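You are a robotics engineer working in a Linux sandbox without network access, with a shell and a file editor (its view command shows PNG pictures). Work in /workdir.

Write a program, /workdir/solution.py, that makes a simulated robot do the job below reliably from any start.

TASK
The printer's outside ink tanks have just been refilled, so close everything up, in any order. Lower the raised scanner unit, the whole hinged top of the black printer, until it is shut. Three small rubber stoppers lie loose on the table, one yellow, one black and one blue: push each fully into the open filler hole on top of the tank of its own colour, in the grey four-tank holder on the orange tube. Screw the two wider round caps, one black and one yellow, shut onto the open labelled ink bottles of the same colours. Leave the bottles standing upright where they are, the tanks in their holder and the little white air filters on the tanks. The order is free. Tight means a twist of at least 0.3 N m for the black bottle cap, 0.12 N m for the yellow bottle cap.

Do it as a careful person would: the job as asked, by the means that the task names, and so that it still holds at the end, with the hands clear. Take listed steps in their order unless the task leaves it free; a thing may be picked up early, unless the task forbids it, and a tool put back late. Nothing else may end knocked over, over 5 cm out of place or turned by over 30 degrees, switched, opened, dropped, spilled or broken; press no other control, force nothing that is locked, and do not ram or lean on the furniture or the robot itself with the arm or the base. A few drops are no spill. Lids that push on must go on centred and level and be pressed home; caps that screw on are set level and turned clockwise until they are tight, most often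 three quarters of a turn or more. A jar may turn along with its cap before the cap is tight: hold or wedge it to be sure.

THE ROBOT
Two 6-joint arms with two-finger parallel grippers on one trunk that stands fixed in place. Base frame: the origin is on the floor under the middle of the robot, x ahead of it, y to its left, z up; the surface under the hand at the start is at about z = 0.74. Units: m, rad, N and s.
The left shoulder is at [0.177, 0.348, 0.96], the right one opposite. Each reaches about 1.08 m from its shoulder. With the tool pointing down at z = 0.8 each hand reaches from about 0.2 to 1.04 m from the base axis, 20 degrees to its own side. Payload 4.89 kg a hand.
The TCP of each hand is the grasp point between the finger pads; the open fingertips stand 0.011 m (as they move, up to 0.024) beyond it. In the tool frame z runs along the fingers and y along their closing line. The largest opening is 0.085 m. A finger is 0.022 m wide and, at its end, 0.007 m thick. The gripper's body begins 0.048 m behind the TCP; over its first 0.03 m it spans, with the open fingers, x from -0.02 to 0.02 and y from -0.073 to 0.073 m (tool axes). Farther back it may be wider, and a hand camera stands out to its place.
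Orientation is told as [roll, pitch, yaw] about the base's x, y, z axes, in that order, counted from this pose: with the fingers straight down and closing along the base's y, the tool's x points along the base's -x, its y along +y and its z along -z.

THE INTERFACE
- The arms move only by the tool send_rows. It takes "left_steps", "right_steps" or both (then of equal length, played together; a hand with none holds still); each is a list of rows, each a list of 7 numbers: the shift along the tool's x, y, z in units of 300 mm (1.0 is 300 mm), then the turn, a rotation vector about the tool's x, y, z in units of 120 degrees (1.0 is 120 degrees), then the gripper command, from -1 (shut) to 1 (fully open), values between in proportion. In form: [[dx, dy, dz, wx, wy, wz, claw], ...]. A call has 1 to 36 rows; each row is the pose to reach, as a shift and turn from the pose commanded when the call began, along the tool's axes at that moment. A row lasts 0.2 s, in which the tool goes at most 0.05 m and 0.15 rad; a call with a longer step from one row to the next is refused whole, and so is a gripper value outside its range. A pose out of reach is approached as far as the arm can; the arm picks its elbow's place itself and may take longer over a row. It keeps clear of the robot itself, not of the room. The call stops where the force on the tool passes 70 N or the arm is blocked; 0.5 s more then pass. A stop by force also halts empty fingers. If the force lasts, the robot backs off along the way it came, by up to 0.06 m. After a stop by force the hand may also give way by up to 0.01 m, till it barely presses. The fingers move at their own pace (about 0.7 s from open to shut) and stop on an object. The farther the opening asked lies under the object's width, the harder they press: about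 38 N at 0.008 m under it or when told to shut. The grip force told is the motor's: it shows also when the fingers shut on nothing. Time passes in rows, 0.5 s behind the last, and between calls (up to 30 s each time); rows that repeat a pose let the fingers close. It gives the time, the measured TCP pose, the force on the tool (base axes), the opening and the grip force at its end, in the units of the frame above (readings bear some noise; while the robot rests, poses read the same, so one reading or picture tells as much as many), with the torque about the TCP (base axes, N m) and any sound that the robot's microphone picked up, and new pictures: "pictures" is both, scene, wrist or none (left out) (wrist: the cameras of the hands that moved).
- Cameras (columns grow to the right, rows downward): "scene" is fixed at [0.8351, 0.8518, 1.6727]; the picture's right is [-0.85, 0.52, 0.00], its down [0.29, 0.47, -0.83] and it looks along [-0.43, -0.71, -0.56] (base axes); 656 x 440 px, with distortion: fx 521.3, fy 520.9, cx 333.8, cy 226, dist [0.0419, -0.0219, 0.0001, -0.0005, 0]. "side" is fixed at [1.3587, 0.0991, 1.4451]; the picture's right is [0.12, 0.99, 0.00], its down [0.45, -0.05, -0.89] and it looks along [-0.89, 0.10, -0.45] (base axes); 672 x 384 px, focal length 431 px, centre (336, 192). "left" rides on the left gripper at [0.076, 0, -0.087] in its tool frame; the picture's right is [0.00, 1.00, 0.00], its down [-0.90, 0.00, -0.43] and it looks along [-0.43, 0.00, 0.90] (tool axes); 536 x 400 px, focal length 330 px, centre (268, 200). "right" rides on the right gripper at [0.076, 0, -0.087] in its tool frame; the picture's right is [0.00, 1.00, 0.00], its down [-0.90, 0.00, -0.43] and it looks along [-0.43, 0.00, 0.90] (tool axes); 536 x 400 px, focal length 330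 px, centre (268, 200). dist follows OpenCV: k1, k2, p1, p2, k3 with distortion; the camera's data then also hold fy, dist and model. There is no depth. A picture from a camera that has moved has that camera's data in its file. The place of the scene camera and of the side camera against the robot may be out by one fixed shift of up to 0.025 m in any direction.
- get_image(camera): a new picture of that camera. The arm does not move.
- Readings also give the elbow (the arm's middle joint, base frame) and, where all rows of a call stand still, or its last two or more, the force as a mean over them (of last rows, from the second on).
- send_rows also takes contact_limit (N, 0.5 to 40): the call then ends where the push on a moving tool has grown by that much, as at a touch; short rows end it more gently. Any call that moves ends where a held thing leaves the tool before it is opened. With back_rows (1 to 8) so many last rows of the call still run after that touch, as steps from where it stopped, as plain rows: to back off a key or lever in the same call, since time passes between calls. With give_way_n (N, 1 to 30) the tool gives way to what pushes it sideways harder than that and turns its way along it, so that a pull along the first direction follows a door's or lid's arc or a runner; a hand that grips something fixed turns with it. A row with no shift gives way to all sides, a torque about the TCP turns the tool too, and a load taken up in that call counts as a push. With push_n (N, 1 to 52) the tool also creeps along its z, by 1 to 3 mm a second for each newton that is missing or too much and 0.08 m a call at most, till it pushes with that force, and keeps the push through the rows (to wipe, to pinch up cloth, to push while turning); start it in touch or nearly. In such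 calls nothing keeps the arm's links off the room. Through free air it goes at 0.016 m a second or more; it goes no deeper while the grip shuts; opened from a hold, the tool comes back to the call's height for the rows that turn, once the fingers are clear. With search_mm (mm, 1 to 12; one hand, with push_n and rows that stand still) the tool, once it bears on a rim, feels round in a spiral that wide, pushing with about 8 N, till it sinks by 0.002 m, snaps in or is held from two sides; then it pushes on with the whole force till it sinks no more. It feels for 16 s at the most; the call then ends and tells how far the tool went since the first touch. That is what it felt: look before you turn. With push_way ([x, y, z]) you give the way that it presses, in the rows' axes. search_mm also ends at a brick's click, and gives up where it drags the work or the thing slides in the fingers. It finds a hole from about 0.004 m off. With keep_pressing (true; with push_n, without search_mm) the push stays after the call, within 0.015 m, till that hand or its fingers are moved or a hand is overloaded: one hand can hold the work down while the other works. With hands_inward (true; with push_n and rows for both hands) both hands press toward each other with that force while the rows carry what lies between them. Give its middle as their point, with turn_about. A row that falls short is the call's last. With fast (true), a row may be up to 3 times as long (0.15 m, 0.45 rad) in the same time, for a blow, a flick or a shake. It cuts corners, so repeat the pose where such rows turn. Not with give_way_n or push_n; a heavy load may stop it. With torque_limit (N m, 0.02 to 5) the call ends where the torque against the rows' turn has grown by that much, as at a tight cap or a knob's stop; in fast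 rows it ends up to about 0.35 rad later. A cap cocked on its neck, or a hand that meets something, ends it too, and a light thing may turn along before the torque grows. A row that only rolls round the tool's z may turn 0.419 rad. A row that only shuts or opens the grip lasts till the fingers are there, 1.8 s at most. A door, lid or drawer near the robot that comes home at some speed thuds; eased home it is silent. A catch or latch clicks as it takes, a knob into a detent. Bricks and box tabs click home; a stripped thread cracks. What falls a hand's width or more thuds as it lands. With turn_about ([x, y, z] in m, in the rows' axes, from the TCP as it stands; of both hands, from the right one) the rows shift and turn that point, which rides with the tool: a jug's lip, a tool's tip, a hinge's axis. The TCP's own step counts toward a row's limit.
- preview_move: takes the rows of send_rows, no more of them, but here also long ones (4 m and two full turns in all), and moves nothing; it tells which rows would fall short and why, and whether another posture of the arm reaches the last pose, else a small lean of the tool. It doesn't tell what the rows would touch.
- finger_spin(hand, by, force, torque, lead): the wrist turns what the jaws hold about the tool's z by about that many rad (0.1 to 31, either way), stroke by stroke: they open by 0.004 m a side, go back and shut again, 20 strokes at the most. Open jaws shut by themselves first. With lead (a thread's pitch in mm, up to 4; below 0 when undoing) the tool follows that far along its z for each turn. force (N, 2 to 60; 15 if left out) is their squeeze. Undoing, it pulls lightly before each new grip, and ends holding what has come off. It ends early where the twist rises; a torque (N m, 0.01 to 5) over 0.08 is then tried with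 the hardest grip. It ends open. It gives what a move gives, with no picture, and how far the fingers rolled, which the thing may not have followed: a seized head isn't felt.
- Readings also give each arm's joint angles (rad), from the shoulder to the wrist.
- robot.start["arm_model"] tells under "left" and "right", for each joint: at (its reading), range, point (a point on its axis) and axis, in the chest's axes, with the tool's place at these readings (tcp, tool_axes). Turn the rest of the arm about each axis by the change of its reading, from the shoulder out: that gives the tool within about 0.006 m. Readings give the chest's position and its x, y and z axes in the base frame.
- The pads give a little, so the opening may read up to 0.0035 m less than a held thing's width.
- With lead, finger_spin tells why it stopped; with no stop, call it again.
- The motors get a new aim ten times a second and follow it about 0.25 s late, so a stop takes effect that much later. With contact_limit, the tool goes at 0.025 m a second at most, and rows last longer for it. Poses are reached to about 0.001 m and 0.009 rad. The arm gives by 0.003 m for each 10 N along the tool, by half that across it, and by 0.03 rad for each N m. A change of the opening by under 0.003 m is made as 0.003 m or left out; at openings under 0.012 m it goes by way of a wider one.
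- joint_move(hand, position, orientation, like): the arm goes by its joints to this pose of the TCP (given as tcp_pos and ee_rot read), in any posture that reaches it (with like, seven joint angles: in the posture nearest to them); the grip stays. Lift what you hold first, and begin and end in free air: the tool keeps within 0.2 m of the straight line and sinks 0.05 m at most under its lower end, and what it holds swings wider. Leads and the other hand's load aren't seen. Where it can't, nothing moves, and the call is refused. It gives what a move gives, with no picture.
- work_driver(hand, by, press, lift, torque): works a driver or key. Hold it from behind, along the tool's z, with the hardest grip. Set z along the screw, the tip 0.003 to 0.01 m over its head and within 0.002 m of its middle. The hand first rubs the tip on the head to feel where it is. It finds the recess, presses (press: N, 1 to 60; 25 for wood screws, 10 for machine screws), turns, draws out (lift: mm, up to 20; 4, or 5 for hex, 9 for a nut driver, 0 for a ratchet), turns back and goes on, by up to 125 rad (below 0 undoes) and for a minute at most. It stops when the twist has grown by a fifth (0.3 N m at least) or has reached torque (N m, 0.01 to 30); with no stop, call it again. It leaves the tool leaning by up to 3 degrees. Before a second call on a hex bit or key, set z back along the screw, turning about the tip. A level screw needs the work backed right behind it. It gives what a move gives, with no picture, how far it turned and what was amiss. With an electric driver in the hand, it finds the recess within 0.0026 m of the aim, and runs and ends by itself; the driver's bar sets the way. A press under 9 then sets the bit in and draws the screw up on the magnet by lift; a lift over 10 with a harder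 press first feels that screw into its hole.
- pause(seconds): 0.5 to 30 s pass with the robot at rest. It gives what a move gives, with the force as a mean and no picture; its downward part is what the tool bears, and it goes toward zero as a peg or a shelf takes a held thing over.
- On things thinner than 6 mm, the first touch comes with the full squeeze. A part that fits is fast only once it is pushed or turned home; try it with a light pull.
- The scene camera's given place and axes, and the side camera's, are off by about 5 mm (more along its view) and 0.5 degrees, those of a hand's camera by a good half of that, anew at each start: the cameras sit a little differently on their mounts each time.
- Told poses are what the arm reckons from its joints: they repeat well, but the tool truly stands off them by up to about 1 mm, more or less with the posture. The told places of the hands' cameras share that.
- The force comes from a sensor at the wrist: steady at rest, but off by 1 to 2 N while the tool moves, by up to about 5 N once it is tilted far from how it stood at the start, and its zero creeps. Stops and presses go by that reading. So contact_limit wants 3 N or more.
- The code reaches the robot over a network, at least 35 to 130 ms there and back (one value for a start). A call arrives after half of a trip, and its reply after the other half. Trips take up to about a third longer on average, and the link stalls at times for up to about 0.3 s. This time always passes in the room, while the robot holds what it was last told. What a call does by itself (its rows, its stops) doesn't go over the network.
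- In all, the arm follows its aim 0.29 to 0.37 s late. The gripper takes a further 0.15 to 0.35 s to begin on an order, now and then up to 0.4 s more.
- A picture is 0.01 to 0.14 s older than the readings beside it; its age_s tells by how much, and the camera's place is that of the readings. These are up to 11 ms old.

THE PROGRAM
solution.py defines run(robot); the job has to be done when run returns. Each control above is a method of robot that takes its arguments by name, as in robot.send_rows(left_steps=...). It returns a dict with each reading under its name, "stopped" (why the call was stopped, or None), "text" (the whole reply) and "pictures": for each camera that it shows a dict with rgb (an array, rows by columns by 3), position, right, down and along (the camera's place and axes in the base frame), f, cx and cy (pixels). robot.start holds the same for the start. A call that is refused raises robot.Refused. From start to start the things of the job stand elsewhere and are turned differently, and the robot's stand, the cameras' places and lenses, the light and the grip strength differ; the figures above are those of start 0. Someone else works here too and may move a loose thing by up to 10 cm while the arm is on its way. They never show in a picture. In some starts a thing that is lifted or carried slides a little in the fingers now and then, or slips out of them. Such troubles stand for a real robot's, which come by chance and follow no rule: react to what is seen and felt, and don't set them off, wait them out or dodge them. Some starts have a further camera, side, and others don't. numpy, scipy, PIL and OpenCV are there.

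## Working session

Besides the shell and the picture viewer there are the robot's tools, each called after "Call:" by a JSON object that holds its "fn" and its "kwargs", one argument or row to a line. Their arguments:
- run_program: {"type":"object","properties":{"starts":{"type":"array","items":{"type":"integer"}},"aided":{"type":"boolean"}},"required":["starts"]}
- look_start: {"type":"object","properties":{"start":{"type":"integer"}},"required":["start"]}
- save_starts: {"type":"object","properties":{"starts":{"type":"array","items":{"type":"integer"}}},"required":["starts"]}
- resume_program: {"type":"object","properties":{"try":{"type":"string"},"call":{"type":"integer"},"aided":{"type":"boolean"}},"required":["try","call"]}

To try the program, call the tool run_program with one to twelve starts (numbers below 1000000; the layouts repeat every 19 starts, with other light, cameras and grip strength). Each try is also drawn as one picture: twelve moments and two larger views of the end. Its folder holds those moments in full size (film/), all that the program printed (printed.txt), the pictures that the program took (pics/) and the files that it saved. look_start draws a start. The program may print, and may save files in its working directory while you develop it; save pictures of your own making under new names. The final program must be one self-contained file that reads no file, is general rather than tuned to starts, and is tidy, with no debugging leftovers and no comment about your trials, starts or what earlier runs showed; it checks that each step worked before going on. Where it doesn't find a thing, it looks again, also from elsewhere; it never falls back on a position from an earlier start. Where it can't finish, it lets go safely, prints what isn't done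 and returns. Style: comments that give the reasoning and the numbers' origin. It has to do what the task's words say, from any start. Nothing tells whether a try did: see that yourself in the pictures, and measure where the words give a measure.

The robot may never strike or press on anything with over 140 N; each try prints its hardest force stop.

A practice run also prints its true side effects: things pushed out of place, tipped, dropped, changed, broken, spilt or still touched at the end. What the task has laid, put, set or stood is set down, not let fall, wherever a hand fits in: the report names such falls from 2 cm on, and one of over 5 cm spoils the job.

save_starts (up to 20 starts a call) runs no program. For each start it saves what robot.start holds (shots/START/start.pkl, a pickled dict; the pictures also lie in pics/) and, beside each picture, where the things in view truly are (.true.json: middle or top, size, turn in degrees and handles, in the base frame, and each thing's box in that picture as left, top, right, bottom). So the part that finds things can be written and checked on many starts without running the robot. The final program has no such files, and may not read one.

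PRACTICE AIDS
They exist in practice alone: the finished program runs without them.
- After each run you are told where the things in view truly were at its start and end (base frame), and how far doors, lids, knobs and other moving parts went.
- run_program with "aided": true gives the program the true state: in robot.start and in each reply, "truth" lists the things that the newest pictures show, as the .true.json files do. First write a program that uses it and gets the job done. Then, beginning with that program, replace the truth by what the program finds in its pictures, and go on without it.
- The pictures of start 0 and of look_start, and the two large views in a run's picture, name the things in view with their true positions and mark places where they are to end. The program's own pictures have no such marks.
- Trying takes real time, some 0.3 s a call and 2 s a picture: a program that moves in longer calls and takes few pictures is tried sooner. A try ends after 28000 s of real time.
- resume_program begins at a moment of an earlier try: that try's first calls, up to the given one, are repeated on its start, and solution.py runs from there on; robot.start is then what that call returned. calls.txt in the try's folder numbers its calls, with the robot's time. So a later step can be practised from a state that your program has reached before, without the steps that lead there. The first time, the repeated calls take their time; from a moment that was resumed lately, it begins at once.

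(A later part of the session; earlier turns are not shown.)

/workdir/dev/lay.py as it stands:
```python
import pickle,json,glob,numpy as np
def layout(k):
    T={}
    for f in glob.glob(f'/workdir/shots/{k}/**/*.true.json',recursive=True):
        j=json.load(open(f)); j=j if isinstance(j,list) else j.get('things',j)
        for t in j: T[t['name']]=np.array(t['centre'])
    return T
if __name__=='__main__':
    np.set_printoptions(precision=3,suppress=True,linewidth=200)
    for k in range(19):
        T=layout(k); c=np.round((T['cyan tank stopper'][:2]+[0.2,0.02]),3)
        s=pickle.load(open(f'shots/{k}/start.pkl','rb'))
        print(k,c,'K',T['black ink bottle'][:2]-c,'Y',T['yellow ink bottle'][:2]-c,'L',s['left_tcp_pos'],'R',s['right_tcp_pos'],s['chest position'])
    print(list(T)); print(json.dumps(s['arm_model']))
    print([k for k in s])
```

```bash
mkdir -p /workdir/src && cd /workdir && cat > src/10_body.py <<'E'
import cv2
import numpy as np
from scipy import ndimage
from scipy.optimize import least_squares, minimize
from scipy.spatial.transform import Rotation

HANDS = ('left', 'right')
UP = np.array([0.0, 0.0, 1.0])
DOWN = np.diag([-1.0, 1.0, -1.0])   # the tool's axes (columns) at roll = pitch = yaw = 0


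def turn(vector):
    """Rotation matrix (or matrices) of a rotation vector."""
    return Rotation.from_rotvec(vector).as_matrix()


def turn_of(matrix):
    """Rotation vector of a rotation matrix (or of several)."""
    return Rotation.from_matrix(matrix).as_rotvec()


def heading(angle):
    """The level unit vector at this angle from the base's x."""
    return np.array([np.cos(angle), np.sin(angle), 0.0])


def tool_axes(yaw, lean=0.0):
    """Fingers down, closing along a level line; a positive lean swings the fingertips
    about that line toward heading(yaw), which takes the camera under the gripper."""
    return turn(yaw * UP) @ turn([0.0, -lean, 0.0]) @ DOWN


def at(place, z):
    """The point at height z over a place on the table."""
    return np.array([place[0], place[1], z])


def gripper_balls(opening):
    """The gripper as balls (x, y, z, radius) in the tool frame."""
    half = opening / 2
    tip = 0.024 - 0.013 * np.clip((opening - 0.034) / 0.051, 0, 1) ** 1.3
    balls = []
    for side in (-1, 1):
        for x in (-0.007, 0.007):
            balls += [(x, side * (half + 0.004), tip - back, 0.004) for back in (0.004, 0.011)]
            balls += [(x * 0.7, side * (half + 0.0065), tip - back, 0.0065) for back in (0.02, 0.03, 0.04)]
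        for x in (-0.009, 0.009):
            for k in np.linspace(0, 1, 5):
                balls.append((x, side * ((half + 0.016) * (1 - k) + 0.057 * k), (tip - 0.052) * (1 - k) - 0.075 * k, 0.012))
        balls += [(0.0, side * 0.02, -0.07, 0.022), (-0.041, side * 0.009, -0.099, 0.017)]
        balls += [(x, side * 0.007, -0.099, 0.02) for x in (0.072, 0.088)]
    balls += [(0.0, 0.0, -0.07, 0.022), (0.05, 0.0, -0.11, 0.02)]
    balls += [(0.0, 0.0, z, 0.039) for z in (-0.11, -0.13, -0.15)]
    return np.array(balls)


class Chain:
    """One arm's kinematics, from robot.start["arm_model"]; every method takes many postures at once."""
    USED = [0, 1, 3, 4, 5, 6]   # the third of the seven readings is no joint on this arm

    def __init__(self, start, hand):
        model = start['arm_model'][hand]
        chest, axes = np.array(start['chest position']), np.array(start['chest axes'])
        self.zero = np.array(model['at'])[self.USED]
        self.limits = np.array(model['range'])[self.USED]
        self.points = chest + np.array(model['point'])[self.USED] @ axes
        self.axes = np.array(model['axis'])[self.USED] @ axes
        self.axes /= np.linalg.norm(self.axes, axis=1, keepdims=True)
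        self.tcp = chest + np.array(model['tcp']) @ axes
        self.tool = Rotation.from_matrix((np.array(model['tool_axes']) @ axes).T).as_matrix()

    def forward(self, q):
        """TCP, tool axes, joint points and joint axes."""
        q = np.atleast_2d(q)
        rot, shift = np.tile(np.eye(3), (len(q), 1, 1)), np.zeros((len(q), 3))
        points, axes = [], []
        for i in range(6):
            points.append(rot @ self.points[i] + shift)
            axes.append(rot @ self.axes[i])
            rot = rot @ turn(np.outer(q[:, i] - self.zero[i], self.axes[i]))
            shift = points[-1] - rot @ self.points[i]
        return rot @ self.tcp + shift, rot @ self.tool, np.stack(points, 1), np.stack(axes, 1)

    def inverse(self, places, tools):
        """Joint angles for these poses with the elbow up and the wrist unflipped, as the arm starts,
        and for each the room that is left to the nearest limit (rad, below 0: out of reach)."""
        places, tools = np.reshape(places, (-1, 3)), np.reshape(tools, (-1, 3, 3))
        n = max(len(places), len(tools))
        places, tools = np.broadcast_to(places, (n, 3)), np.broadcast_to(tools, (n, 3, 3))
        # Newton's method, begun with the arm half stretched toward the place and the tool's roll about right.
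        q = np.tile([0.0, 0.1, 1.7, 1.8, np.pi / 2, 0.0], (n, 1))
        way = places - self.points[0]
        q[:, 0] = np.arctan2(way[:, 1], way[:, 0]) * self.axes[0, 2]
        _, rot, _, axes = self.forward(q)
        q[:, 5] = np.sum(turn_of(tools @ rot.transpose(0, 2, 1)) * axes[:, 5], 1)
        for _ in range(40):
            tcp, rot, points, axes = self.forward(q)
            miss = np.c_[places - tcp, 0.3 * turn_of(tools @ rot.transpose(0, 2, 1))]
            if np.abs(miss).max() < 1e-4:
                break
            jac = np.concatenate([np.cross(axes, tcp[:, None] - points), 0.3 * axes], 2)
            step = np.linalg.solve(jac @ jac.transpose(0, 2, 1) + 1e-4 * np.eye(6), jac @ miss[..., None])[..., 0]
            q += step * np.minimum(1, 0.4 / (np.abs(step).max(1, keepdims=True) + 1e-9))
        q[:, 5] = (q[:, 5] + np.pi) % (2 * np.pi) - np.pi
        room = np.minimum(q - self.limits[:, 0], self.limits[:, 1] - q).min(1)
        # A straight elbow or wrist is a limit too: the arm cannot follow rows there.
        room = np.minimum(room, np.minimum(q[:, 2] - 0.25, np.minimum(q[:, 4], np.pi - q[:, 4]) - 0.25))
        return q, np.where(np.abs(miss).max(1) < 1e-3, room, -1.0)

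    def balls(self, q, opening):
        """The arm and its gripper as balls: middles (postures, balls, 3) and radii."""
        tcp, rot, p, _ = self.forward(q)
        side = p[:, 1] - p[:, 0]
        elbow = p[:, 2] + 0.95 * side
        tubes = [(p[:, 1], elbow, 0.06, 8), (elbow, p[:, 2], 0.06, 3), (p[:, 2], p[:, 3], 0.045, 10),
                 (p[:, 3] - 0.15 * side, p[:, 4], 0.045, 4), (1.2 * p[:, 4] - 0.2 * p[:, 5], p[:, 5], 0.045, 4),
                 (p[:, 5] - 0.02 * rot[:, :, 2], tcp - 0.17 * rot[:, :, 2], 0.045, 4)]
        middles = [a + (b - a) * k for a, b, _, n in tubes for k in np.linspace(0, 1, n)]
        radii = [r for _, _, r, n in tubes for _ in range(n)]
        hand = gripper_balls(opening)
        hand_middles = tcp[:, None] + hand[:, :3] @ rot.transpose(0, 2, 1)
        return np.concatenate([np.stack(middles, 1), hand_middles], 1), np.r_[radii, hand[:, 3]]


def gap_to_posts(middles, radii, posts):
    """Least gap of each posture's balls to upright cylinders (x, y, radius, top)."""
    gap = np.full(len(middles), np.inf)
    for x, y, radius, top in posts:
        out = np.hypot(middles[..., 0] - x, middles[..., 1] - y) - radius
        over = middles[..., 2] - top
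        away = np.hypot(np.maximum(out, 0), np.maximum(over, 0)) + np.minimum(np.maximum(out, over), 0)
        gap = np.minimum(gap, (away - radii).min(1))
    return gap


def gap_between(middles, radii, others, other_radii):
    """Least gap of each posture's balls to one set of other balls."""
    square = (middles ** 2).sum(2)[..., None] + (others ** 2).sum(1) - 2 * middles @ others.T
    return (np.sqrt(np.maximum(square, 0)) - radii[:, None] - other_radii).min((1, 2))
E
cat > dev/p1.py <<'E'
import sys,pickle,time; sys.path.insert(0,'/workdir/dev')
exec(open('/workdir/src/10_body.py').read())
from lay import layout
np.set_printoptions(precision=3,suppress=True,linewidth=200)
for k in range(19):
    T=layout(k); c=T['cyan tank stopper'][:2]+[0.2,0.02]
    s=pickle.load(open(f'shots/{k}/start.pkl','rb')); C={h:Chain(s,h) for h in HANDS}
    for col in ('black','yellow'):
        b=T[col+' ink bottle'][:2]; o=T[('yellow' if col=='black' else 'black')+' ink bottle'][:2]
        posts=[(*o,0.021,0.868),(*c,0.062,0.84)]+([(*(c+[-0.22,0.18]),0.012,0.757)] if col=='black' else [])
        out=[]
        for hold in HANDS:
            scr=HANDS[1-HANDS.index(hold)]
            yaws=np.linspace(-1.0,1.0,9)
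            qs,rs=C[scr].inverse(at(b,0.876),[tool_axes(y) for y in yaws])
            if rs.min()<0.02: out.append(f'{hold}: screwer no'); continue
            ms,rr=C[scr].balls(qs,0.035)
            for lean in (0.7,0.85,1.0):
                az=np.radians(np.arange(-180,180,10)); R=np.array([tool_axes(a,lean) for a in az])
                p=at(b,0.785)-0.008*R[:,:,2]
                q,room=C[hold].inverse(p,R); m,r=C[hold].balls(q,0.06)
                g1=gap_to_posts(m,r,posts); g2=gap_between(m,r,ms.reshape(-1,3),np.tile(rr,len(ms)))
                g3=(m[...,2]-r-np.where(m[...,0]-r<0.18,0.805,0.74)).min(1); g4=c[0]+0.06-(m[...,0]+r).max(1)
                g5=gap_to_posts(m[:,-5:],r[-5:],[(*b,0.021,0.83)])
                g=np.where(room>0.05,np.min([g1,g2,g3,g4],0),-1); i=g.argmax()
                out.append(f'{hold[0]}{lean}: n{(g>0.01).sum()} az{np.degrees(az[i]):.0f} {g[i]*1000:.0f}')
        print(k,col,b,' | '.join(out))
E
time python dev/p1.py
```

```text
0 black [ 0.435 -0.183] l0.7: n0 az-10 -17 | l0.85: n0 az0 -2 | l1.0: n0 az0 9 | r0.7: n0 az10 -17 | r0.85: n0 az0 -2 | r1.0: n0 az50 9
0 yellow [0.431 0.138] l0.7: n0 az-10 -17 | l0.85: n0 az0 -2 | l1.0: n0 az20 9 | r0.7: n0 az10 -17 | r0.85: n0 az0 -2 | r1.0: n0 az50 9
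1 black [ 0.357 -0.483] l0.7: n0 az-140 -17 | l0.85: n0 az-90 -3 | l1.0: n0 az-80 9 | right: screwer no
1 yellow [0.377 0.326] l0.7: n0 az40 -17 | l0.85: n0 az-150 -3 | l1.0: n0 az-130 9 | r0.7: n0 az10 -17 | r0.85: n0 az90 -3 | r1.0: n0 az80 9
2 black [ 0.44  -0.451] l0.7: n0 az-10 -17 | l0.85: n0 az0 -2 | l1.0: n0 az-60 9 | right: screwer no
2 yellow [0.426 0.031] l0.7: n0 az-10 -17 | l0.85: n0 az0 -2 | l1.0: n0 az-70 9 | r0.7: n0 az170 -17 | r0.85: n0 az0 -2 | r1.0: n0 az60 9
3 black [ 0.399 -0.35 ] l0.7: n0 az-10 -17 | l0.85: n0 az-90 -3 | l1.0: n0 az-10 7 | r0.7: n0 az-40 -17 | r0.85: n0 az120 -3 | r1.0: n0 az90 9
3 yellow [0.359 0.352] l0.7: n0 az-110 -17 | l0.85: n0 az-120 -3 | l1.0: n0 az-110 9 | r0.7: n0 az10 -17 | r0.85: n0 az90 -3 | r1.0: n0 az70 9
4 black [ 0.45  -0.416] l0.7: n0 az-10 -17 | l0.85: n0 az0 -2 | l1.0: n0 az0 9 | right: screwer no
4 yellow [0.42  0.111] l0.7: n0 az-10 -17 | l0.85: n0 az0 -2 | l1.0: n0 az-90 9 | r0.7: n0 az-10 -17 | r0.85: n0 az0 -2 | r1.0: n0 az-20 9
5 black [ 0.389 -0.305] l0.7: n0 az-170 -17 | l0.85: n0 az0 -2 | l1.0: n0 az-90 9 | r0.7: n0 az-40 -17 | r0.85: n0 az150 -3 | r1.0: n0 az140 9
5 yellow [0.365 0.293] l0.7: n0 az40 -17 | l0.85: n0 az-150 -3 | l1.0: n0 az-80 9 | r0.7: n0 az-170 -17 | r0.85: n0 az0 -2 | r1.0: n0 az140 9
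6 black [ 0.556 -0.377] l0.7: n0 az10 -17 | l0.85: n0 az0 -2 | l1.0: n0 az0 9 | right: screwer no
6 yellow [ 0.333 -0.047] l0.7: n0 az-170 -17 | l0.85: n0 az-180 -2 | l1.0: n0 az-150 9 | r0.7: n0 az10 -17 | r0.85: n0 az-180 -2 | r1.0: n0 az80 9
7 black [ 0.458 -0.35 ] l0.7: n0 az-10 -17 | l0.85: n0 az0 -2 | l1.0: n0 az-130 9 | r0.7: n0 az-10 -17 | r0.85: n0 az150 -3 | r1.0: n0 az60 9
7 yellow [0.515 0.231] l0.7: n0 az-10 -17 | l0.85: n0 az0 -2 | l1.0: n0 az-20 9 | r0.7: n0 az-10 -17 | r0.85: n0 az0 -2 | r1.0: n0 az60 9
8 black [ 0.386 -0.195] l0.7: n0 az-10 -17 | l0.85: n0 az0 -2 | l1.0: n0 az-70 9 | r0.7: n0 az10 -17 | r0.85: n0 az0 -2 | r1.0: n0 az80 9
8 yellow [0.41  0.056] l0.7: n0 az-10 -17 | l0.85: n0 az0 -2 | l1.0: n0 az-70 9 | r0.7: n0 az-10 -17 | r0.85: n0 az0 -2 | r1.0: n0 az60 9
9 black [ 0.429 -0.395] l0.7: n0 az-10 -17 | l0.85: n0 az-90 -3 | l1.0: n0 az-70 9 | r0.7: n0 az-40 -17 | r0.85: n0 az120 -3 | r1.0: n0 az70 9
9 yellow [0.539 0.1  ] l0.7: n0 az10 -17 | l0.85: n0 az0 -2 | l1.0: n0 az-30 9 | r0.7: n0 az10 -17 | r0.85: n0 az0 -2 | r1.0: n0 az-20 9
10 black [ 0.477 -0.268] l0.7: n0 az-10 -17 | l0.85: n0 az0 -2 | l1.0: n0 az-60 9 | r0.7: n0 az-10 -17 | r0.85: n0 az0 -2 | r1.0: n0 az40 9
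10 yellow [0.364 0.244] l0.7: n0 az40 -17 | l0.85: n0 az-90 -3 | l1.0: n0 az140 9 | r0.7: n0 az170 -17 | r0.85: n0 az0 -2 | r1.0: n0 az0 9
11 black [ 0.479 -0.258] l0.7: n0 az-10 -17 | l0.85: n0 az0 -2 | l1.0: n0 az0 9 | r0.7: n0 az-10 -17 | r0.85: n0 az0 -2 | r1.0: n0 az40 9
11 yellow [0.429 0.357] l0.7: n0 az40 -17 | l0.85: n0 az-150 -3 | l1.0: n0 az-90 9 | r0.7: n0 az10 -17 | r0.85: n0 az0 -2 | r1.0: n0 az80 9
12 black [ 0.399 -0.408] l0.7: n0 az-140 -17 | l0.85: n0 az-90 -3 | l1.0: n0 az-80 9 | r0.7: n0 az-180 -17 | r0.85: n0 az-180 -2 | r1.0: n0 az100 9
12 yellow [0.556 0.336] left: screwer no | r0.7: n0 az-10 -17 | r0.85: n0 az0 -2 | r1.0: n0 az50 9
13 black [ 0.464 -0.307] l0.7: n0 az-10 -17 | l0.85: n0 az0 -2 | l1.0: n0 az-50 9 | r0.7: n0 az10 -17 | r0.85: n0 az0 -2 | r1.0: n0 az120 9
13 yellow [ 0.478 -0.063] l0.7: n0 az-10 -17 | l0.85: n0 az0 -2 | l1.0: n0 az-50 9 | r0.7: n0 az10 -17 | r0.85: n0 az0 -2 | r1.0: n0 az-30 9
14 black [ 0.445 -0.504] l0.7: n0 az-40 -17 | l0.85: n0 az-90 -3 | l1.0: n0 az-70 9 | right: screwer no
14 yellow [0.468 0.193] l0.7: n0 az-10 -17 | l0.85: n0 az0 -2 | l1.0: n0 az30 9 | r0.7: n0 az10 -17 | r0.85: n0 az0 -2 | r1.0: n0 az90 9
15 black [ 0.535 -0.34 ] l0.7: n0 az10 -17 | l0.85: n0 az0 -2 | l1.0: n0 az-10 9 | r0.7: n0 az10 -17 | r0.85: n0 az0 -2 | r1.0: n0 az0 9
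15 yellow [0.509 0.073] l0.7: n0 az10 -17 | l0.85: n0 az0 -2 | l1.0: n0 az-30 9 | r0.7: n0 az10 -17 | r0.85: n0 az0 -2 | r1.0: n0 az40 9
16 black [ 0.518 -0.302] l0.7: n0 az10 -17 | l0.85: n0 az0 -2 | l1.0: n0 az0 9 | r0.7: n0 az-10 -17 | r0.85: n0 az0 -2 | r1.0: n0 az40 9
16 yellow [0.492 0.018] l0.7: n0 az170 -17 | l0.85: n0 az0 -2 | l1.0: n0 az-50 9 | r0.7: n0 az10 -17 | r0.85: n0 az0 -2 | r1.0: n0 az40 9
17 black [ 0.403 -0.264] l0.7: n0 az-10 -17 | l0.85: n0 az0 -2 | l1.0: n0 az10 9 | r0.7: n0 az-10 -17 | r0.85: n0 az90 -3 | r1.0: n0 az150 9
17 yellow [0.298 0.145] l0.7: n0 az-10 -17 | l0.85: n0 az-180 -2 | l1.0: n0 az-180 9 | r0.7: n0 az170 -17 | r0.85: n0 az-180 -2 | r1.0: n0 az90 9
18 black [ 0.38  -0.253] l0.7: n0 az-10 -17 | l0.85: n0 az0 -2 | l1.0: n0 az-80 9 | r0.7: n0 az-10 -17 | r0.85: n0 az90 -3 | r1.0: n0 az130 9
18 yellow [0.307 0.225] l0.7: n0 az-110 -17 | l0.85: n0 az-120 -3 | l1.0: n0 az-100 9 | r0.7: n0 az170 -17 | r0.85: n0 az90 -3 | r1.0: n0 az120 9
real	0m5.673s
user	0m4.845s
sys	0m0.722s
```

```bash
cd /workdir && sed -i 's/for lean in (0.7,0.85,1.0)/for lean in (1.05,1.15,1.25)/; s/az{np.degrees(az\[i\]):.0f} {g\[i\]\*1000:.0f}/az{np.degrees(az[i]):.0f} {np.array([g1[i],g2[i],g3[i],g4[i]]).clip(-1,.099).dot(1000*np.eye(4)).astype(int)}/; s/at(b,0.785)/at(b,0.79)/' dev/p1.py && python dev/p1.py | cut -c1-260 | head -40
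```

```text
0 black [ 0.435 -0.183] l1.05: n0 az10 [83 16  6 99] | l1.15: n0 az-50 [ 0 28 -6 99] | l1.25: n0 az30 [ 92   7 -19  99] | r1.05: n0 az60 [99 17  6 99] | r1.15: n0 az90 [90 28 -6 85] | r1.25: n0 az80 [ 96  39 -19  99]
0 yellow [0.431 0.138] l1.05: n0 az-90 [99 17  6 89] | l1.15: n0 az30 [79 16 -6 99] | l1.25: n0 az-100 [ 99  39 -19  76] | r1.05: n0 az-10 [97 16  6 99] | r1.15: n0 az-30 [99  2 -6 99] | r1.25: n0 az-20 [ 99  39 -19  99]
1 black [ 0.357 -0.483] l1.05: n0 az-70 [57 16  6 99] | l1.15: n0 az-80 [19 28 -6 99] | l1.25: n0 az-90 [-18  39 -21  87] | right: screwer no
1 yellow [0.377 0.326] l1.05: n0 az150 [99 10  6 12] | l1.15: n0 az-110 [99 28 -6 99] | l1.25: n0 az-70 [ 99  30 -19  99] | r1.05: n0 az60 [84 17  6 99] | r1.15: n0 az70 [48 28 -6 99] | r1.25: n0 az-10 [ 99  17 -19  99]
2 black [ 0.44  -0.451] l1.05: n0 az-70 [22 16  6 99] | l1.15: n0 az-60 [55 28 -6 99] | l1.25: n0 az-80 [-17  39 -22  99] | right: screwer no
2 yellow [0.426 0.031] l1.05: n0 az-60 [99 17  6 99] | l1.15: n0 az-60 [99 28 -6 99] | l1.25: n0 az-60 [ 99  39 -19  99] | r1.05: n0 az70 [52 16  6 99] | r1.15: n0 az60 [67 28 -6 99] | r1.25: n0 az70 [ 54  39 -19  99]
3 black [ 0.399 -0.35 ] l1.05: n0 az0 [99  4  6 99] | l1.15: n0 az10 [99 -5 -6 99] | l1.25: n0 az10 [ 99  23 -19  99] | r1.05: n0 az110 [99 16  6 43] | r1.15: n0 az100 [99 28 -6 59] | r1.25: n0 az80 [ 99  39 -19  86]
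3 yellow [0.359 0.352] l1.05: n0 az-90 [99 17  6 99] | l1.15: n0 az-130 [99 23 -6 22] | l1.25: n0 az-80 [ 99  10 -19  99] | r1.05: n0 az70 [ 7 16  6 99] | r1.15: n0 az70 [ 5 28 -6 99] | r1.25: n0 az-10 [ 99   5 -19  99]
4 black [ 0.45  -0.416] l1.05: n0 az0 [99 17  6 76] | l1.15: n0 az-50 [15 28 -6 54] | l1.25: n0 az-40 [ 58  39 -22  57] | right: screwer no
4 yellow [0.42  0.111] l1.05: n0 az-90 [68 17  6 50] | l1.15: n0 az-110 [58 28 -6 19] | l1.25: n0 az30 [ 33  13 -19  91] | r1.05: n0 az-20 [57 16  6 95] | r1.15: n0 az-20 [57 28 -6 96] | r1.25: n0 az-30 [ 61   9 -19  91]
5 black [ 0.389 -0.305] l1.05: n0 az-90 [32 17  6 99] | l1.15: n0 az-60 [99 28 -6 99] | l1.25: n0 az-130 [ -4  39 -19  41] | r1.05: n0 az-150 [99 12  6 44] | r1.15: n0 az100 [99 28 -6 99] | r1.25: n0 az-130 [ 99  -6 -19  42]
5 yellow [0.365 0.293] l1.05: n0 az-120 [99 17  6 99] | l1.15: n0 az-120 [99 28 -6 99] | l1.25: n0 az120 [ 75  -5 -19  86] | r1.05: n0 az110 [40 16  6 99] | r1.15: n0 az100 [56 28 -6 99] | r1.25: n0 az140 [ 34  39 -19  23]
6 black [ 0.556 -0.377] l1.05: n0 az-20 [22 17  6 59] | l1.15: n0 az-40 [ 2 28 -6 51] | l1.25: n0 az0 [ -5  40 -19  71] | right: screwer no
6 yellow [ 0.333 -0.047] l1.05: n0 az-170 [18 16  6 27] | l1.15: n0 az-90 [99 28 -6 99] | l1.25: n0 az-80 [ 99  39 -19  99] | r1.05: n0 az80 [99 16  6 99] | r1.15: n0 az110 [93 28 -6 99] | r1.25: n0 az100 [ 99  39 -19  99]
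7 black [ 0.458 -0.35 ] l1.05: n0 az-40 [99 16  6 99] | l1.15: n0 az-40 [99 28 -6 99] | l1.25: n0 az-130 [ -2  39 -19  23] | r1.05: n0 az60 [99 17  6 99] | r1.15: n0 az50 [99 28 -6 99] | r1.25: n0 az50 [ 99  39 -19  99]
7 yellow [0.515 0.231] l1.05: n0 az-30 [99 17  6 99] | l1.15: n0 az-30 [99 28 -6 99] | l1.25: n0 az-40 [ 99  39 -19  99] | r1.05: n0 az10 [99 16  6 99] | r1.15: n0 az-30 [99 18 -6 99] | r1.25: n0 az-20 [ 99  39 -19  99]
8 black [ 0.386 -0.195] l1.05: n0 az0 [99 17  6 99] | l1.15: n0 az-130 [19 28 -6 17] | l1.25: n0 az20 [ 99  37 -19  99] | r1.05: n0 az90 [99 17  6 99] | r1.15: n0 az80 [99 28 -6 99] | r1.25: n0 az100 [ 99  39 -19  99]
8 yellow [0.41  0.056] l1.05: n0 az-70 [18 16  6 99] | l1.15: n0 az20 [42 26 -6 99] | l1.25: n0 az-70 [ 19  39 -19  87] | r1.05: n0 az70 [20 16  6 99] | r1.15: n0 az60 [23 28 -6 99] | r1.25: n0 az70 [ 20  39 -19  99]
9 black [ 0.429 -0.395] l1.05: n0 az0 [99  8  6 99] | l1.15: n0 az10 [99 11 -6 99] | l1.25: n0 az-90 [-15  39 -19  88] | r1.05: n0 az70 [99 16  6 99] | r1.15: n0 az50 [99 28 -6 99] | r1.25: n0 az70 [ 99  39 -19  99]
9 yellow [0.539 0.1  ] l1.05: n0 az-30 [88 17  6 72] | l1.15: n0 az-30 [88 28 -6 72] | l1.25: n0 az-50 [ 97  39 -19  65] | r1.05: n0 az50 [22 16  6 65] | r1.15: n0 az10 [70 28 -6 82] | r1.25: n0 az-40 [ 92  11 -19  68]
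10 black [ 0.477 -0.268] l1.05: n0 az-60 [22 17  6 74] | l1.15: n0 az-30 [45 28 -6 84] | l1.25: n0 az-80 [  2  39 -19  52] | r1.05: n0 az40 [99 16  6 80] | r1.15: n0 az60 [99 28 -6 75] | r1.25: n0 az-50 [ 77   0 -19  77]
10 yellow [0.364 0.244] l1.05: n0 az-140 [99 16  6 62] | l1.15: n0 az-120 [99 28 -6 99] | l1.25: n0 az110 [ 51 -18 -19  54] | r1.05: n0 az120 [17 17  6 62] | r1.15: n0 az-10 [99 28 -6 99] | r1.25: n0 az100 [ 27  39 -19  97]
11 black [ 0.479 -0.258] l1.05: n0 az-100 [ 8 16  6 64] | l1.15: n0 az-100 [-2 28 -6 60] | l1.25: n0 az-100 [-11  39 -19  53] | r1.05: n0 az50 [99 16  6 99] | r1.15: n0 az80 [99 28 -6 99] | r1.25: n0 az-50 [ 95   6 -19  99]
11 yellow [0.429 0.357] l1.05: n0 az-100 [99 16  6 99] | l1.15: n0 az-70 [99 28 -6 99] | l1.25: n0 az-70 [ 99  39 -19  99] | r1.05: n0 az50 [99 16  6 99] | r1.15: n0 az80 [10 28 -6 99] | r1.25: n0 az-20 [ 99   3 -19  99]
12 black [ 0.399 -0.408] l1.05: n0 az-150 [70 17  6 17] | l1.15: n0 az20 [99 -5 -6 99] | l1.25: n0 az-110 [ -7  39 -19  99] | r1.05: n0 az120 [99 17  6 99] | r1.15: n0 az100 [99 28 -6 99] | r1.25: n0 az-150 [ 99  -9 -19  67]
12 yellow [0.556 0.336] left: screwer no | r1.05: n0 az50 [71 16  6 98] | r1.15: n0 az30 [99 28 -6 99] | r1.25: n0 az-10 [ 99  39 -19  99]
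13 black [ 0.464 -0.307] l1.05: n0 az-50 [18 16  6 99] | l1.15: n0 az-50 [21 28 -6 99] | l1.25: n0 az20 [ 99  39 -19  99] | r1.05: n0 az70 [99 16  6 99] | r1.15: n0 az110 [99 28 -6 75] | r1.25: n0 az60 [ 99  39 -19  99]
13 yellow [ 0.478 -0.063] l1.05: n0 az-50 [10 16  6 99] | l1.15: n0 az-40 [16 28 -6 99] | l1.25: n0 az-90 [  1  39 -19  93] | r1.05: n0 az40 [ 7 16  6 99] | r1.15: n0 az50 [ 4 28 -6 99] | r1.25: n0 az50 [  4  39 -19  99]
14 black [ 0.445 -0.504] l1.05: n0 az-40 [99 16  6 99] | l1.15: n0 az-40 [99 28 -6 99] | l1.25: n0 az-80 [  0  39 -22  93] | right: screwer no
14 yellow [0.468 0.193] l1.05: n0 az-80 [99 16  6 99] | l1.15: n0 az-60 [99 28 -6 99] | l1.25: n0 az-90 [ 99  39 -19  99] | r1.05: n0 az-20 [99 17  6 99] | r1.15: n0 az120 [18 28 -6 34] | r1.25: n0 az100 [ 14  39 -19  85]
15 black [ 0.535 -0.34 ] l1.05: n0 az-30 [36 17  6 76] | l1.15: n0 az-50 [ 7 28 -6 69] | l1.25: n0 az20 [ 99  39 -19  81] | r1.05: n0 az0 [99 12  6 91] | r1.15: n0 az40 [99 28 -6 72] | r1.25: n0 az-60 [ 65   4 -19  67]
15 yellow [0.509 0.073] l1.05: n0 az-30 [77 17  6 99] | l1.15: n0 az-40 [82 28 -6 98] | l1.25: n0 az-50 [ 88  39 -19  95] | r1.05: n0 az30 [47 17  6 99] | r1.15: n0 az40 [35 28 -6 98] | r1.25: n0 az-40 [ 83   4 -19  98]
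16 black [ 0.518 -0.302] l1.05: n0 az-40 [ 8 16  6 99] | l1.15: n0 az-20 [85 28 -6 99] | l1.25: n0 az-10 [ 99  39 -19  99] | r1.05: n0 az40 [99 16  6 99] | r1.15: n0 az-50 [98 18 -6 99] | r1.25: n0 az60 [ 99  39 -19  99]
16 yellow [0.492 0.018] l1.05: n0 az-40 [94 16  6 99] | l1.15: n0 az-40 [95 28 -6 99] | l1.25: n0 az-60 [ 83  39 -19  99] | r1.05: n0 az60 [47 17  6 99] | r1.15: n0 az40 [66 28 -6 99] | r1.25: n0 az60 [ 49  39 -19  99]
17 black [ 0.403 -0.264] l1.05: n0 az-80 [24 16  6 99] | l1.15: n0 az-90 [13 28 -6 92] | l1.25: n0 az-130 [  7  39 -19 -14] | r1.05: n0 az110 [99 16  6 89] | r1.15: n0 az90 [99 28 -6 99] | r1.25: n0 az70 [ 99  39 -19  99]
17 yellow [0.298 0.145] l1.05: n0 az-170 [71 16  6 52] | l1.15: n0 az-100 [99 28 -6 99] | l1.25: n0 az-160 [ 90  39 -19  40] | r1.05: n0 az90 [12 17  6 99] | r1.15: n0 az90 [ 6 28 -6 99] | r1.25: n0 az160 [ -7  39 -19 -19]
18 black [ 0.38  -0.253] l1.05: n0 az0 [99 17  6 99] | l1.15: n0 az-90 [ 0 28 -6 63] | l1.25: n0 az-90 [ -6  39 -19  57] | r1.05: n0 az80 [99 16  6 99] | r1.15: n0 az90 [99 28 -6 91] | r1.25: n0 az110 [ 99  39 -19  57]
18 yellow [0.307 0.225] l1.05: n0 az-120 [99 17  6 99] | l1.15: n0 az-150 [99 28 -6 26] | l1.25: n0 az-90 [ 99  12 -19  99] | r1.05: n0 az90 [23 17  6 99] | r1.15: n0 az100 [ 8 28 -6 99] | r1.25: n0 az90 [ 20  39 -19  99]
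```

```bash
cd /workdir && cat > src/20_arm.py <<'E'


class Trouble(Exception):
    """A step did not work; the text says what was seen or felt."""


class Arm:
    """One arm: its readings, its commanded pose, and moves given in the base frame."""
    ROW_SHIFT, ROW_TURN = 0.045, 0.135   # a tenth under what a row may do

    def __init__(self, robot, hand, readings):
        self.robot, self.hand, self.readings = robot, hand, readings
        self.chain = Chain(robot.start, hand)
        self.aim_place, self.aim_tool = self.place, self.tool
        self.aim_opening = self.opening

    def read(self, name):
        return np.array(self.readings[f'{self.hand}_{name}'], float)

    place = property(lambda self: self.read('tcp_pos'))
    tool = property(lambda self: Rotation.from_euler('xyz', self.read('ee_rot')).as_matrix() @ DOWN)
    force = property(lambda self: self.read('wrist_force'))
    torque = property(lambda self: self.read('wrist_torque'))
    opening = property(lambda self: float(self.read('opening')))
    joints = property(lambda self: self.read('joint angles')[Chain.USED])

    def balls(self):
        middles, radii = self.chain.balls(self.joints, self.opening)
        return middles[0], radii

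    def follow(self, poses, opening=None, **options):
        """Play these poses as rows. Returns why the arm stopped early, or None."""
        if opening is not None:
            self.aim_opening = opening
        claw = min(1.0, self.aim_opening / 0.085 * 2 - 1)
        for first in range(0, len(poses), 36):
            part = poses[first:first + 36]
            rows = [[*map(float, self.aim_tool.T @ (place - self.aim_place) / 0.3),
                     *map(float, turn_of(self.aim_tool.T @ tool) / np.radians(120)), float(claw)]
                    for place, tool in part]
            reply = self.robot.send_rows(**{f'{self.hand}_steps': rows}, **options)
            self.readings.update(reply)
            self.aim_place, self.aim_tool = part[-1]
            # After a stop or a push the robot counts on from where the tool is, not from the last row.
            if reply['stopped'] or 'push_n' in options or np.linalg.norm(self.place - self.aim_place) > 0.012:
                self.aim_place, self.aim_tool = self.place, self.tool
            if reply['stopped']:
                return reply['stopped']
        return None

    def line(self, place, tool, shift=ROW_SHIFT, start=None):
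        """Poses, a row apart, on the straight way from the commanded pose (or from start)."""
        place0, tool0 = start or (self.aim_place, self.aim_tool)
        swing = turn_of(tool @ tool0.T)
        count = int(max(np.linalg.norm(place - place0) / shift, np.linalg.norm(swing) / self.ROW_TURN)) + 1
        return [(place0 + (place - place0) * k, turn(swing * k) @ tool0) for k in np.arange(1, count + 1) / count]

    def move(self, place=None, tool=None, shift=ROW_SHIFT, rest=0, **options):
        """Go straight, then stand for `rest` rows, over which the force is read as a mean."""
        poses = self.line(self.aim_place if place is None else np.asarray(place, float),
                          self.aim_tool if tool is None else tool, shift)
        return self.follow(poses + poses[-1:] * rest, **options)

    def grip(self, opening):
        """Drive the fingers to this opening and return the one that they reach."""
        self.move(opening=opening)
        return self.opening

    def sweep(self, start, end):
        """Poses on a straight line whose turning is taken from the joints' own way between the two
        postures, so that the wrist turns the way round that its limits allow."""
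        q = self.chain.inverse([start[0], end[0]], [start[1], end[1]])[0]
        fine = np.linspace(0, 1, 41)
        tools = self.chain.forward(q[0] + np.outer(fine, q[1] - q[0]))[1]
        rate = np.linalg.norm(turn_of(tools[1:] @ tools[:-1].transpose(0, 2, 1)), axis=1).max() * 40
        count = int(max(np.linalg.norm(end[0] - start[0]) / self.ROW_SHIFT, rate / self.ROW_TURN)) + 1
        steps = np.arange(1, count + 1) / count
        tools = self.chain.forward(q[0] + np.outer(steps, q[1] - q[0]))[1]
        poses = [(start[0] + (end[0] - start[0]) * k, tool) for k, tool in zip(steps, tools)]
        return poses[:-1] + [end]

    def heard(self, sound):
        return any(sound in line for line in self.readings['text'].splitlines() if 'heard' in line)
E
cat > dev/a1.py <<'E'

np.set_printoptions(precision=4,suppress=True,linewidth=200)
def say(arm,tag=''):
    o=arm.readings
    keep=[l for l in o['text'].split('\n') if l and not l.startswith(('left_','right_','chest','clock')) and 'joints allow' not in l and l!='taken']
    print(tag,arm.hand[0],'t',o['clock'],'p',arm.place,'r',arm.read('ee_rot'),'F',arm.force,'T',arm.torque,'op',arm.opening,arm.read('finger_force'),o['stopped'] or '',' | '.join(keep)[:300])
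def run(robot):
    rd=dict(robot.start); L,R=[Arm(robot,h,rd) for h in HANDS]
    T={t['name']:np.array(t['centre']) for t in robot.start['truth']}
    c=np.round((T['black ink tank'][:2]+0.0225-[0.03,0.02])/0.05)*0.05+[0.03,0.02]
    def true(*names):
        o=robot.get_image(camera='scene')
        for t in o['truth']:
            if any(n in t['name'] for n in names): print('     T',t['name'],t['centre'],t.get('yaw'),t.get('tilt'),t.get('foot_top_z'),t.get('now',''))
    def go(a,p,t,**k): return a.follow(a.sweep((a.aim_place,a.aim_tool),(np.array(p,float),t)),**k)
    b=T['black ink bottle'][:2]; cap=c+[-0.2,-0.2]
    go(R,at(cap,0.9),tool_axes(0),opening=0.04); R.move(at(cap,0.766),shift=0.02); R.grip(0); say(R,'cap')
    R.move(at(cap,0.95)); go(R,at(b,1.0),tool_axes(1.0))
    H=tool_axes(np.radians(-50),1.08); p=at(b,0.801)-0.006*H[:,2]
    back=p-0.08*heading(np.radians(-50))
    go(L,at(back,1.05),H,opening=0.07); say(L); L.move(back+[0,0,0.02]); say(L); L.move(p,shift=0.02,contact_limit=8); say(L,'at')
    L.grip(0.05); L.grip(0.0); say(L,'hold'); true('black ink bottle')
    for cam in ('left','right','side'): robot.get_image(camera=cam)
    R.move(at(b,0.89),rest=3); say(R,'over'); R.move(at(b,0.872),contact_limit=4); say(R,'touch')
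    for i in range(4):
        y=1.0
        r=R.move(tool=tool_axes(-1.0),push_n=8,torque_limit=0.15); say(R,'turn'); say(L,'   ')
        if r: break
        R.grip(0.034); R.move(tool=tool_axes(1.0)); R.grip(0); say(R,'regrip')
    true('black ink bottle')
    for i in range(3):
        R.move(rest=3); say(R,'rest'); say(L,'   ')
        R.move(tool=turn(-0.08*UP)@R.aim_tool,torque_limit=0.1)
    R.move(rest=3); say(R,'rest'); say(L,'   ')
    R.grip(0.04); say(R,'open'); R.move(at(b,1.0)); L.grip(0.07); L.move(back+[0,0,0.02]);L.move(at(back,1.05)); true('black ink bottle')
E
cat src/10_body.py src/20_arm.py dev/a1.py > solution.py
```

```text
(no output)
```

Call:
{"fn": "run_program", "kwargs": {
  "starts": [0],
  "aided": true
}}

```text
start 0: the program ran to its end; ended at 67 s after 39 calls; force stops 0; side effects: none; picture: runs/011_start0/film.png
truly, at the start (base frame, m): scanner unit middle [0.954, 0.239, 0.987], turned to 31.3 degrees (shut 0.0, open 50.0); cyan tank stopper middle [0.33, -0.05, 0.748], turned -90.0 degrees; cyan ink tank middle [0.552, -0.052, 0.782], turned -90.0 degrees; yellow tank stopper middle [0.37, 0.02, 0.748], turned -90.0 degrees; yellow ink tank middle [0.508, -0.008, 0.782], turned -90.0 degrees; black tank stopper middle [0.39, -0.11, 0.748], turned -90.0 degrees; black ink tank middle [0.507, -0.052, 0.782], turned -90.0 degrees; black ink bottle middle [0.435, -0.183, 0.801], turned -84.0 degrees; yellow ink bottle middle [0.431, 0.138, 0.801], turned -127.0 degrees; spray bottle trigger middle [0.555, 0.587, 0.965], turned to -0.0 degrees (shut 0.0, open 20.0)
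truly, at the end (base frame, m): scanner unit middle [0.954, 0.239, 0.987], turned to 31.3 degrees (shut 0.0, open 50.0); cyan tank stopper middle [0.33, -0.05, 0.748], turned -90.0 degrees; cyan ink tank middle [0.552, -0.052, 0.782], turned -90.0 degrees; yellow tank stopper middle [0.37, 0.02, 0.748], turned -90.0 degrees; yellow ink tank middle [0.508, -0.008, 0.782], turned -90.0 degrees; black tank stopper middle [0.39, -0.11, 0.748], turned -90.0 degrees; black ink tank middle [0.507, -0.052, 0.782], turned -90.0 degrees; black ink bottle middle [0.435, -0.183, 0.801], turned -84.0 degrees; yellow ink bottle middle [0.431, 0.138, 0.801], turned -127.0 degrees; black bottle cap middle [0.435, -0.183, 0.859], turned 30.0 degrees; air filter middle [0.519, -0.042, 0.83], turned -90.0 degrees; air filter middle [0.541, -0.042, 0.83], turned -90.0 degrees; air filter middle [0.519, -0.018, 0.83], turned -90.0 degrees; air filter middle [0.541, -0.018, 0.83], turned -90.0 degrees; computer power button middle [0.628, -0.156, 0.826], slid to -0.0 (shut 0.0, open 0.002); magenta tank stopper middle [0.552, -0.008, 0.825], turned -90.0 degrees
truly, parts that move: scanner unit turns from 0 (shut) to 50 (open) degrees: 31.3 at the start, 31.3 to 31.3 on the way, 31.3 at the end; spray bottle trigger turns from 0 (shut) to 20 (open) degrees: -0 at the start, -0 to -0 on the way, -0 at the end; computer power button slides from 0 (shut) to 2 (open) mm: -0 at the start, -0 to -0 on the way, -0 at the end
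.074 -0.875] F [2.  2.8 0.6] T [-0.18  0.22 -0.5 ] op 0.0416 37.6  
regrip r t 38.1 p [ 0.4353 -0.1826  0.876 ] r [0.002 0.009 1.   ] F [ 2.6 -0.7 -0.2] T [-0.12  0.02  0.  ] op 0.0231 38.2  
turn r t 41.8 p [ 0.4356 -0.1818  0.8748] r [ 0.004  0.002 -0.995] F [0.1 0.6 6.9] T [ 0.2  -0.21  0.02] op 0.0231 38.0  
    l t 41.8 p [ 0.4313 -0.1789  0.8045] r [ 0.    -1.075 -0.876] F [1.8 3.6 0.7] T [-0.17  0.23 -0.5 ] op 0.0416 37.8  
regrip r t 48.4 p [ 0.4353 -0.1828  0.8715] r [-0.002  0.011  0.993] F [ 1.5 -0.3  0.1] T [-0.07 -0.01  0.01] op 0.0235 37.3  
turn r t 50.9 p [ 0.4352 -0.1821  0.8707] r [ 0.     0.007 -0.1  ] F [ 0.9  0.9 -0.1] T [-0.07  0.02 -0.26] op 0.0235 38.3 stopped in row 10 (right hand): the torque grew by the amount asked; the commanded pose is now the measured one stopped in row 10 (right hand): the torque grew by the amount asked; the commanded pose is now the measured one
    l t 50.9 p [ 0.4314 -0.1788  0.8045] r [-0.002 -1.075 -0.867] F [0.8 3.2 1. ] T [-0.21  0.16 -0.17] op 0.0416 37.4 stopped in row 10 (right hand): the torque grew by the amount asked; the commanded pose is now the measured one stopped in row 10 (right hand): the torque grew by the amount asked; the commanded pose is now the measured one
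     T black ink bottle [0.436, -0.182, 0.802] -83.0 0 [0.74, 0.863] 
rest r t 52.4 p [ 0.4352 -0.1822  0.8707] r [ 0.     0.007 -0.098] F [ 0.7  0.9 -0.9] T [-0.03  0.06 -0.26] op 0.0235 37.4  
    l t 52.4 p [ 0.4314 -0.1789  0.8045] r [-0.002 -1.075 -0.869] F [1.4 2.9 0.7] T [-0.21  0.15 -0.18] op 0.0416 37.7  
rest r t 54.9 p [ 0.435  -0.1823  0.8707] r [ 0.     0.007 -0.134] F [ 0.1 -0.2 -1.1] T [ 0.05  0.02 -0.19] op 0.0235 37.4  
    l t 54.9 p [ 0.4313 -0.179   0.8045] r [-0.002 -1.075 -0.876] F [1.8 3.1 0.6] T [-0.25  0.14 -0.3 ] op 0.0416 37.9  
rest r t 57.3 p [ 0.435  -0.1823  0.8707] r [ 0.002  0.007 -0.164] F [ 0.7  0.8 -0.7] T [-0.05  0.02 -0.24] op 0.0235 37.9  
    l t 57.3 p [ 0.4312 -0.1789  0.8045] r [-0.002 -1.075 -0.878] F [0.9 3.1 0.7] T [-0.25  0.12 -0.22] op 0.0416 37.8  
rest r t 59.8 p [ 0.4348 -0.1823  0.8707] r [ 0.002  0.007 -0.199] F [ 0.4  0.9 -0.8] T [-0.1   0.01 -0.15] op 0.0235 37.4  
    l t 59.8 p [ 0.431  -0.179   0.8045] r [-0.002 -1.073 -0.883] F [2.1 3.7 0.5] T [-0.25  0.11 -0.35] op 0.0416 37.3  
open r t 61.0 p [ 0.4348 -0.1823  0.8707] r [ 0.002  0.007 -0.19 ] F [ 0.2  0.8 -0.7] T [-0.1   0.03  0.01] op 0.0399 0.1  
     T black ink bottle [0.435, -0.183, 0.801] -84.0 0 [0.74, 0.863]
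```

```bash
cd /workdir && cut -c1-230 runs/011_start0/printed.txt | head -16; ls runs/011_start0 runs/011_start0/pics
```

```text
cap r t 6.0 p [ 0.3295 -0.2295  0.7663] r [ 0.    -0.002  0.002] F [ 0.  -0.2 -0.2] T [ 0.02 -0.01  0.01] op 0.0235 38.0  
 l t 15.0 p [ 0.3812 -0.1179  1.0506] r [ 0.002 -1.077 -0.876] F [1.5 4.  0.4] T [-0.3   0.08 -0.5 ] op 0.0703 0.1  
 l t 16.9 p [ 0.3802 -0.1182  0.8245] r [ 0.002 -1.079 -0.876] F [1.9 3.2 1.3] T [-0.16  0.19 -0.46] op 0.0703 0.0  
at l t 21.7 p [ 0.4315 -0.179   0.8044] r [ 0.002 -1.077 -0.876] F [1.8 3.6 0.6] T [-0.27  0.11 -0.49] op 0.0703 0.1  
hold l t 24.8 p [ 0.4315 -0.179   0.8045] r [ 0.004 -1.077 -0.878] F [1.7 3.9 0.6] T [-0.27  0.09 -0.49] op 0.0416 37.8  
     T black ink bottle [0.436, -0.183, 0.802] -83.0 0 [0.74, 0.863] 
over r t 26.9 p [ 0.4339 -0.1828  0.89  ] r [ 0.002 -0.005  0.997] F [ 0.  -0.3 -0.7] T [0.05 0.02 0.01] op 0.0235 37.6  
touch r t 27.9 p [ 0.4342 -0.183   0.8893] r [ 0.002 -0.005  0.997] F [0.6 0.2 0.2] T [-0.03  0.08  0.01] op 0.0235 37.5 stopped in row 1 (right hand): the force on the tool changed by as much as was asked; the commanded pose now 
turn r t 31.6 p [ 0.4355 -0.1819  0.8789] r [ 0.002 -0.004 -0.997] F [-0.6  2.7  6.1] T [ 0.05 -0.04  0.04] op 0.0235 38.1  
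    l t 31.6 p [ 0.4315 -0.1792  0.8045] r [ 0.    -1.074 -0.875] F [2.  2.8 0.6] T [-0.18  0.22 -0.5 ] op 0.0416 37.6  
regrip r t 38.1 p [ 0.4353 -0.1826  0.876 ] r [0.002 0.009 1.   ] F [ 2.6 -0.7 -0.2] T [-0.12  0.02  0.  ] op 0.0231 38.2  
turn r t 41.8 p [ 0.4356 -0.1818  0.8748] r [ 0.004  0.002 -0.995] F [0.1 0.6 6.9] T [ 0.2  -0.21  0.02] op 0.0231 38.0  
    l t 41.8 p [ 0.4313 -0.1789  0.8045] r [ 0.    -1.075 -0.876] F [1.8 3.6 0.7] T [-0.17  0.23 -0.5 ] op 0.0416 37.8  
regrip r t 48.4 p [ 0.4353 -0.1828  0.8715] r [-0.002  0.011  0.993] F [ 1.5 -0.3  0.1] T [-0.07 -0.01  0.01] op 0.0235 37.3  
turn r t 50.9 p [ 0.4352 -0.1821  0.8707] r [ 0.     0.007 -0.1  ] F [ 0.9  0.9 -0.1] T [-0.07  0.02 -0.26] op 0.0235 38.3 stopped in row 10 (right hand): the torque grew by the amount asked; the commanded pose is now the measured
    l t 50.9 p [ 0.4314 -0.1788  0.8045] r [-0.002 -1.075 -0.867] F [0.8 3.2 1. ] T [-0.21  0.16 -0.17] op 0.0416 37.4 stopped in row 10 (right hand): the torque grew by the amount asked; the commanded pose is now the measured one
runs/011_start0:
calls.txt
film
film.png
pics
printed.txt
solution.py

runs/011_start0/pics:
000_left.json
000_left.png
000_right.json
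000_right.png
000_scene.json
000_scene.png
000_side.json
000_side.png
014_scene.json
014_scene.png
015_left.json
015_left.png
016_right.json
016_right.png
017_side.json
017_side.png
033_scene.json
033_scene.png
048_scene.json
048_scene.png
```

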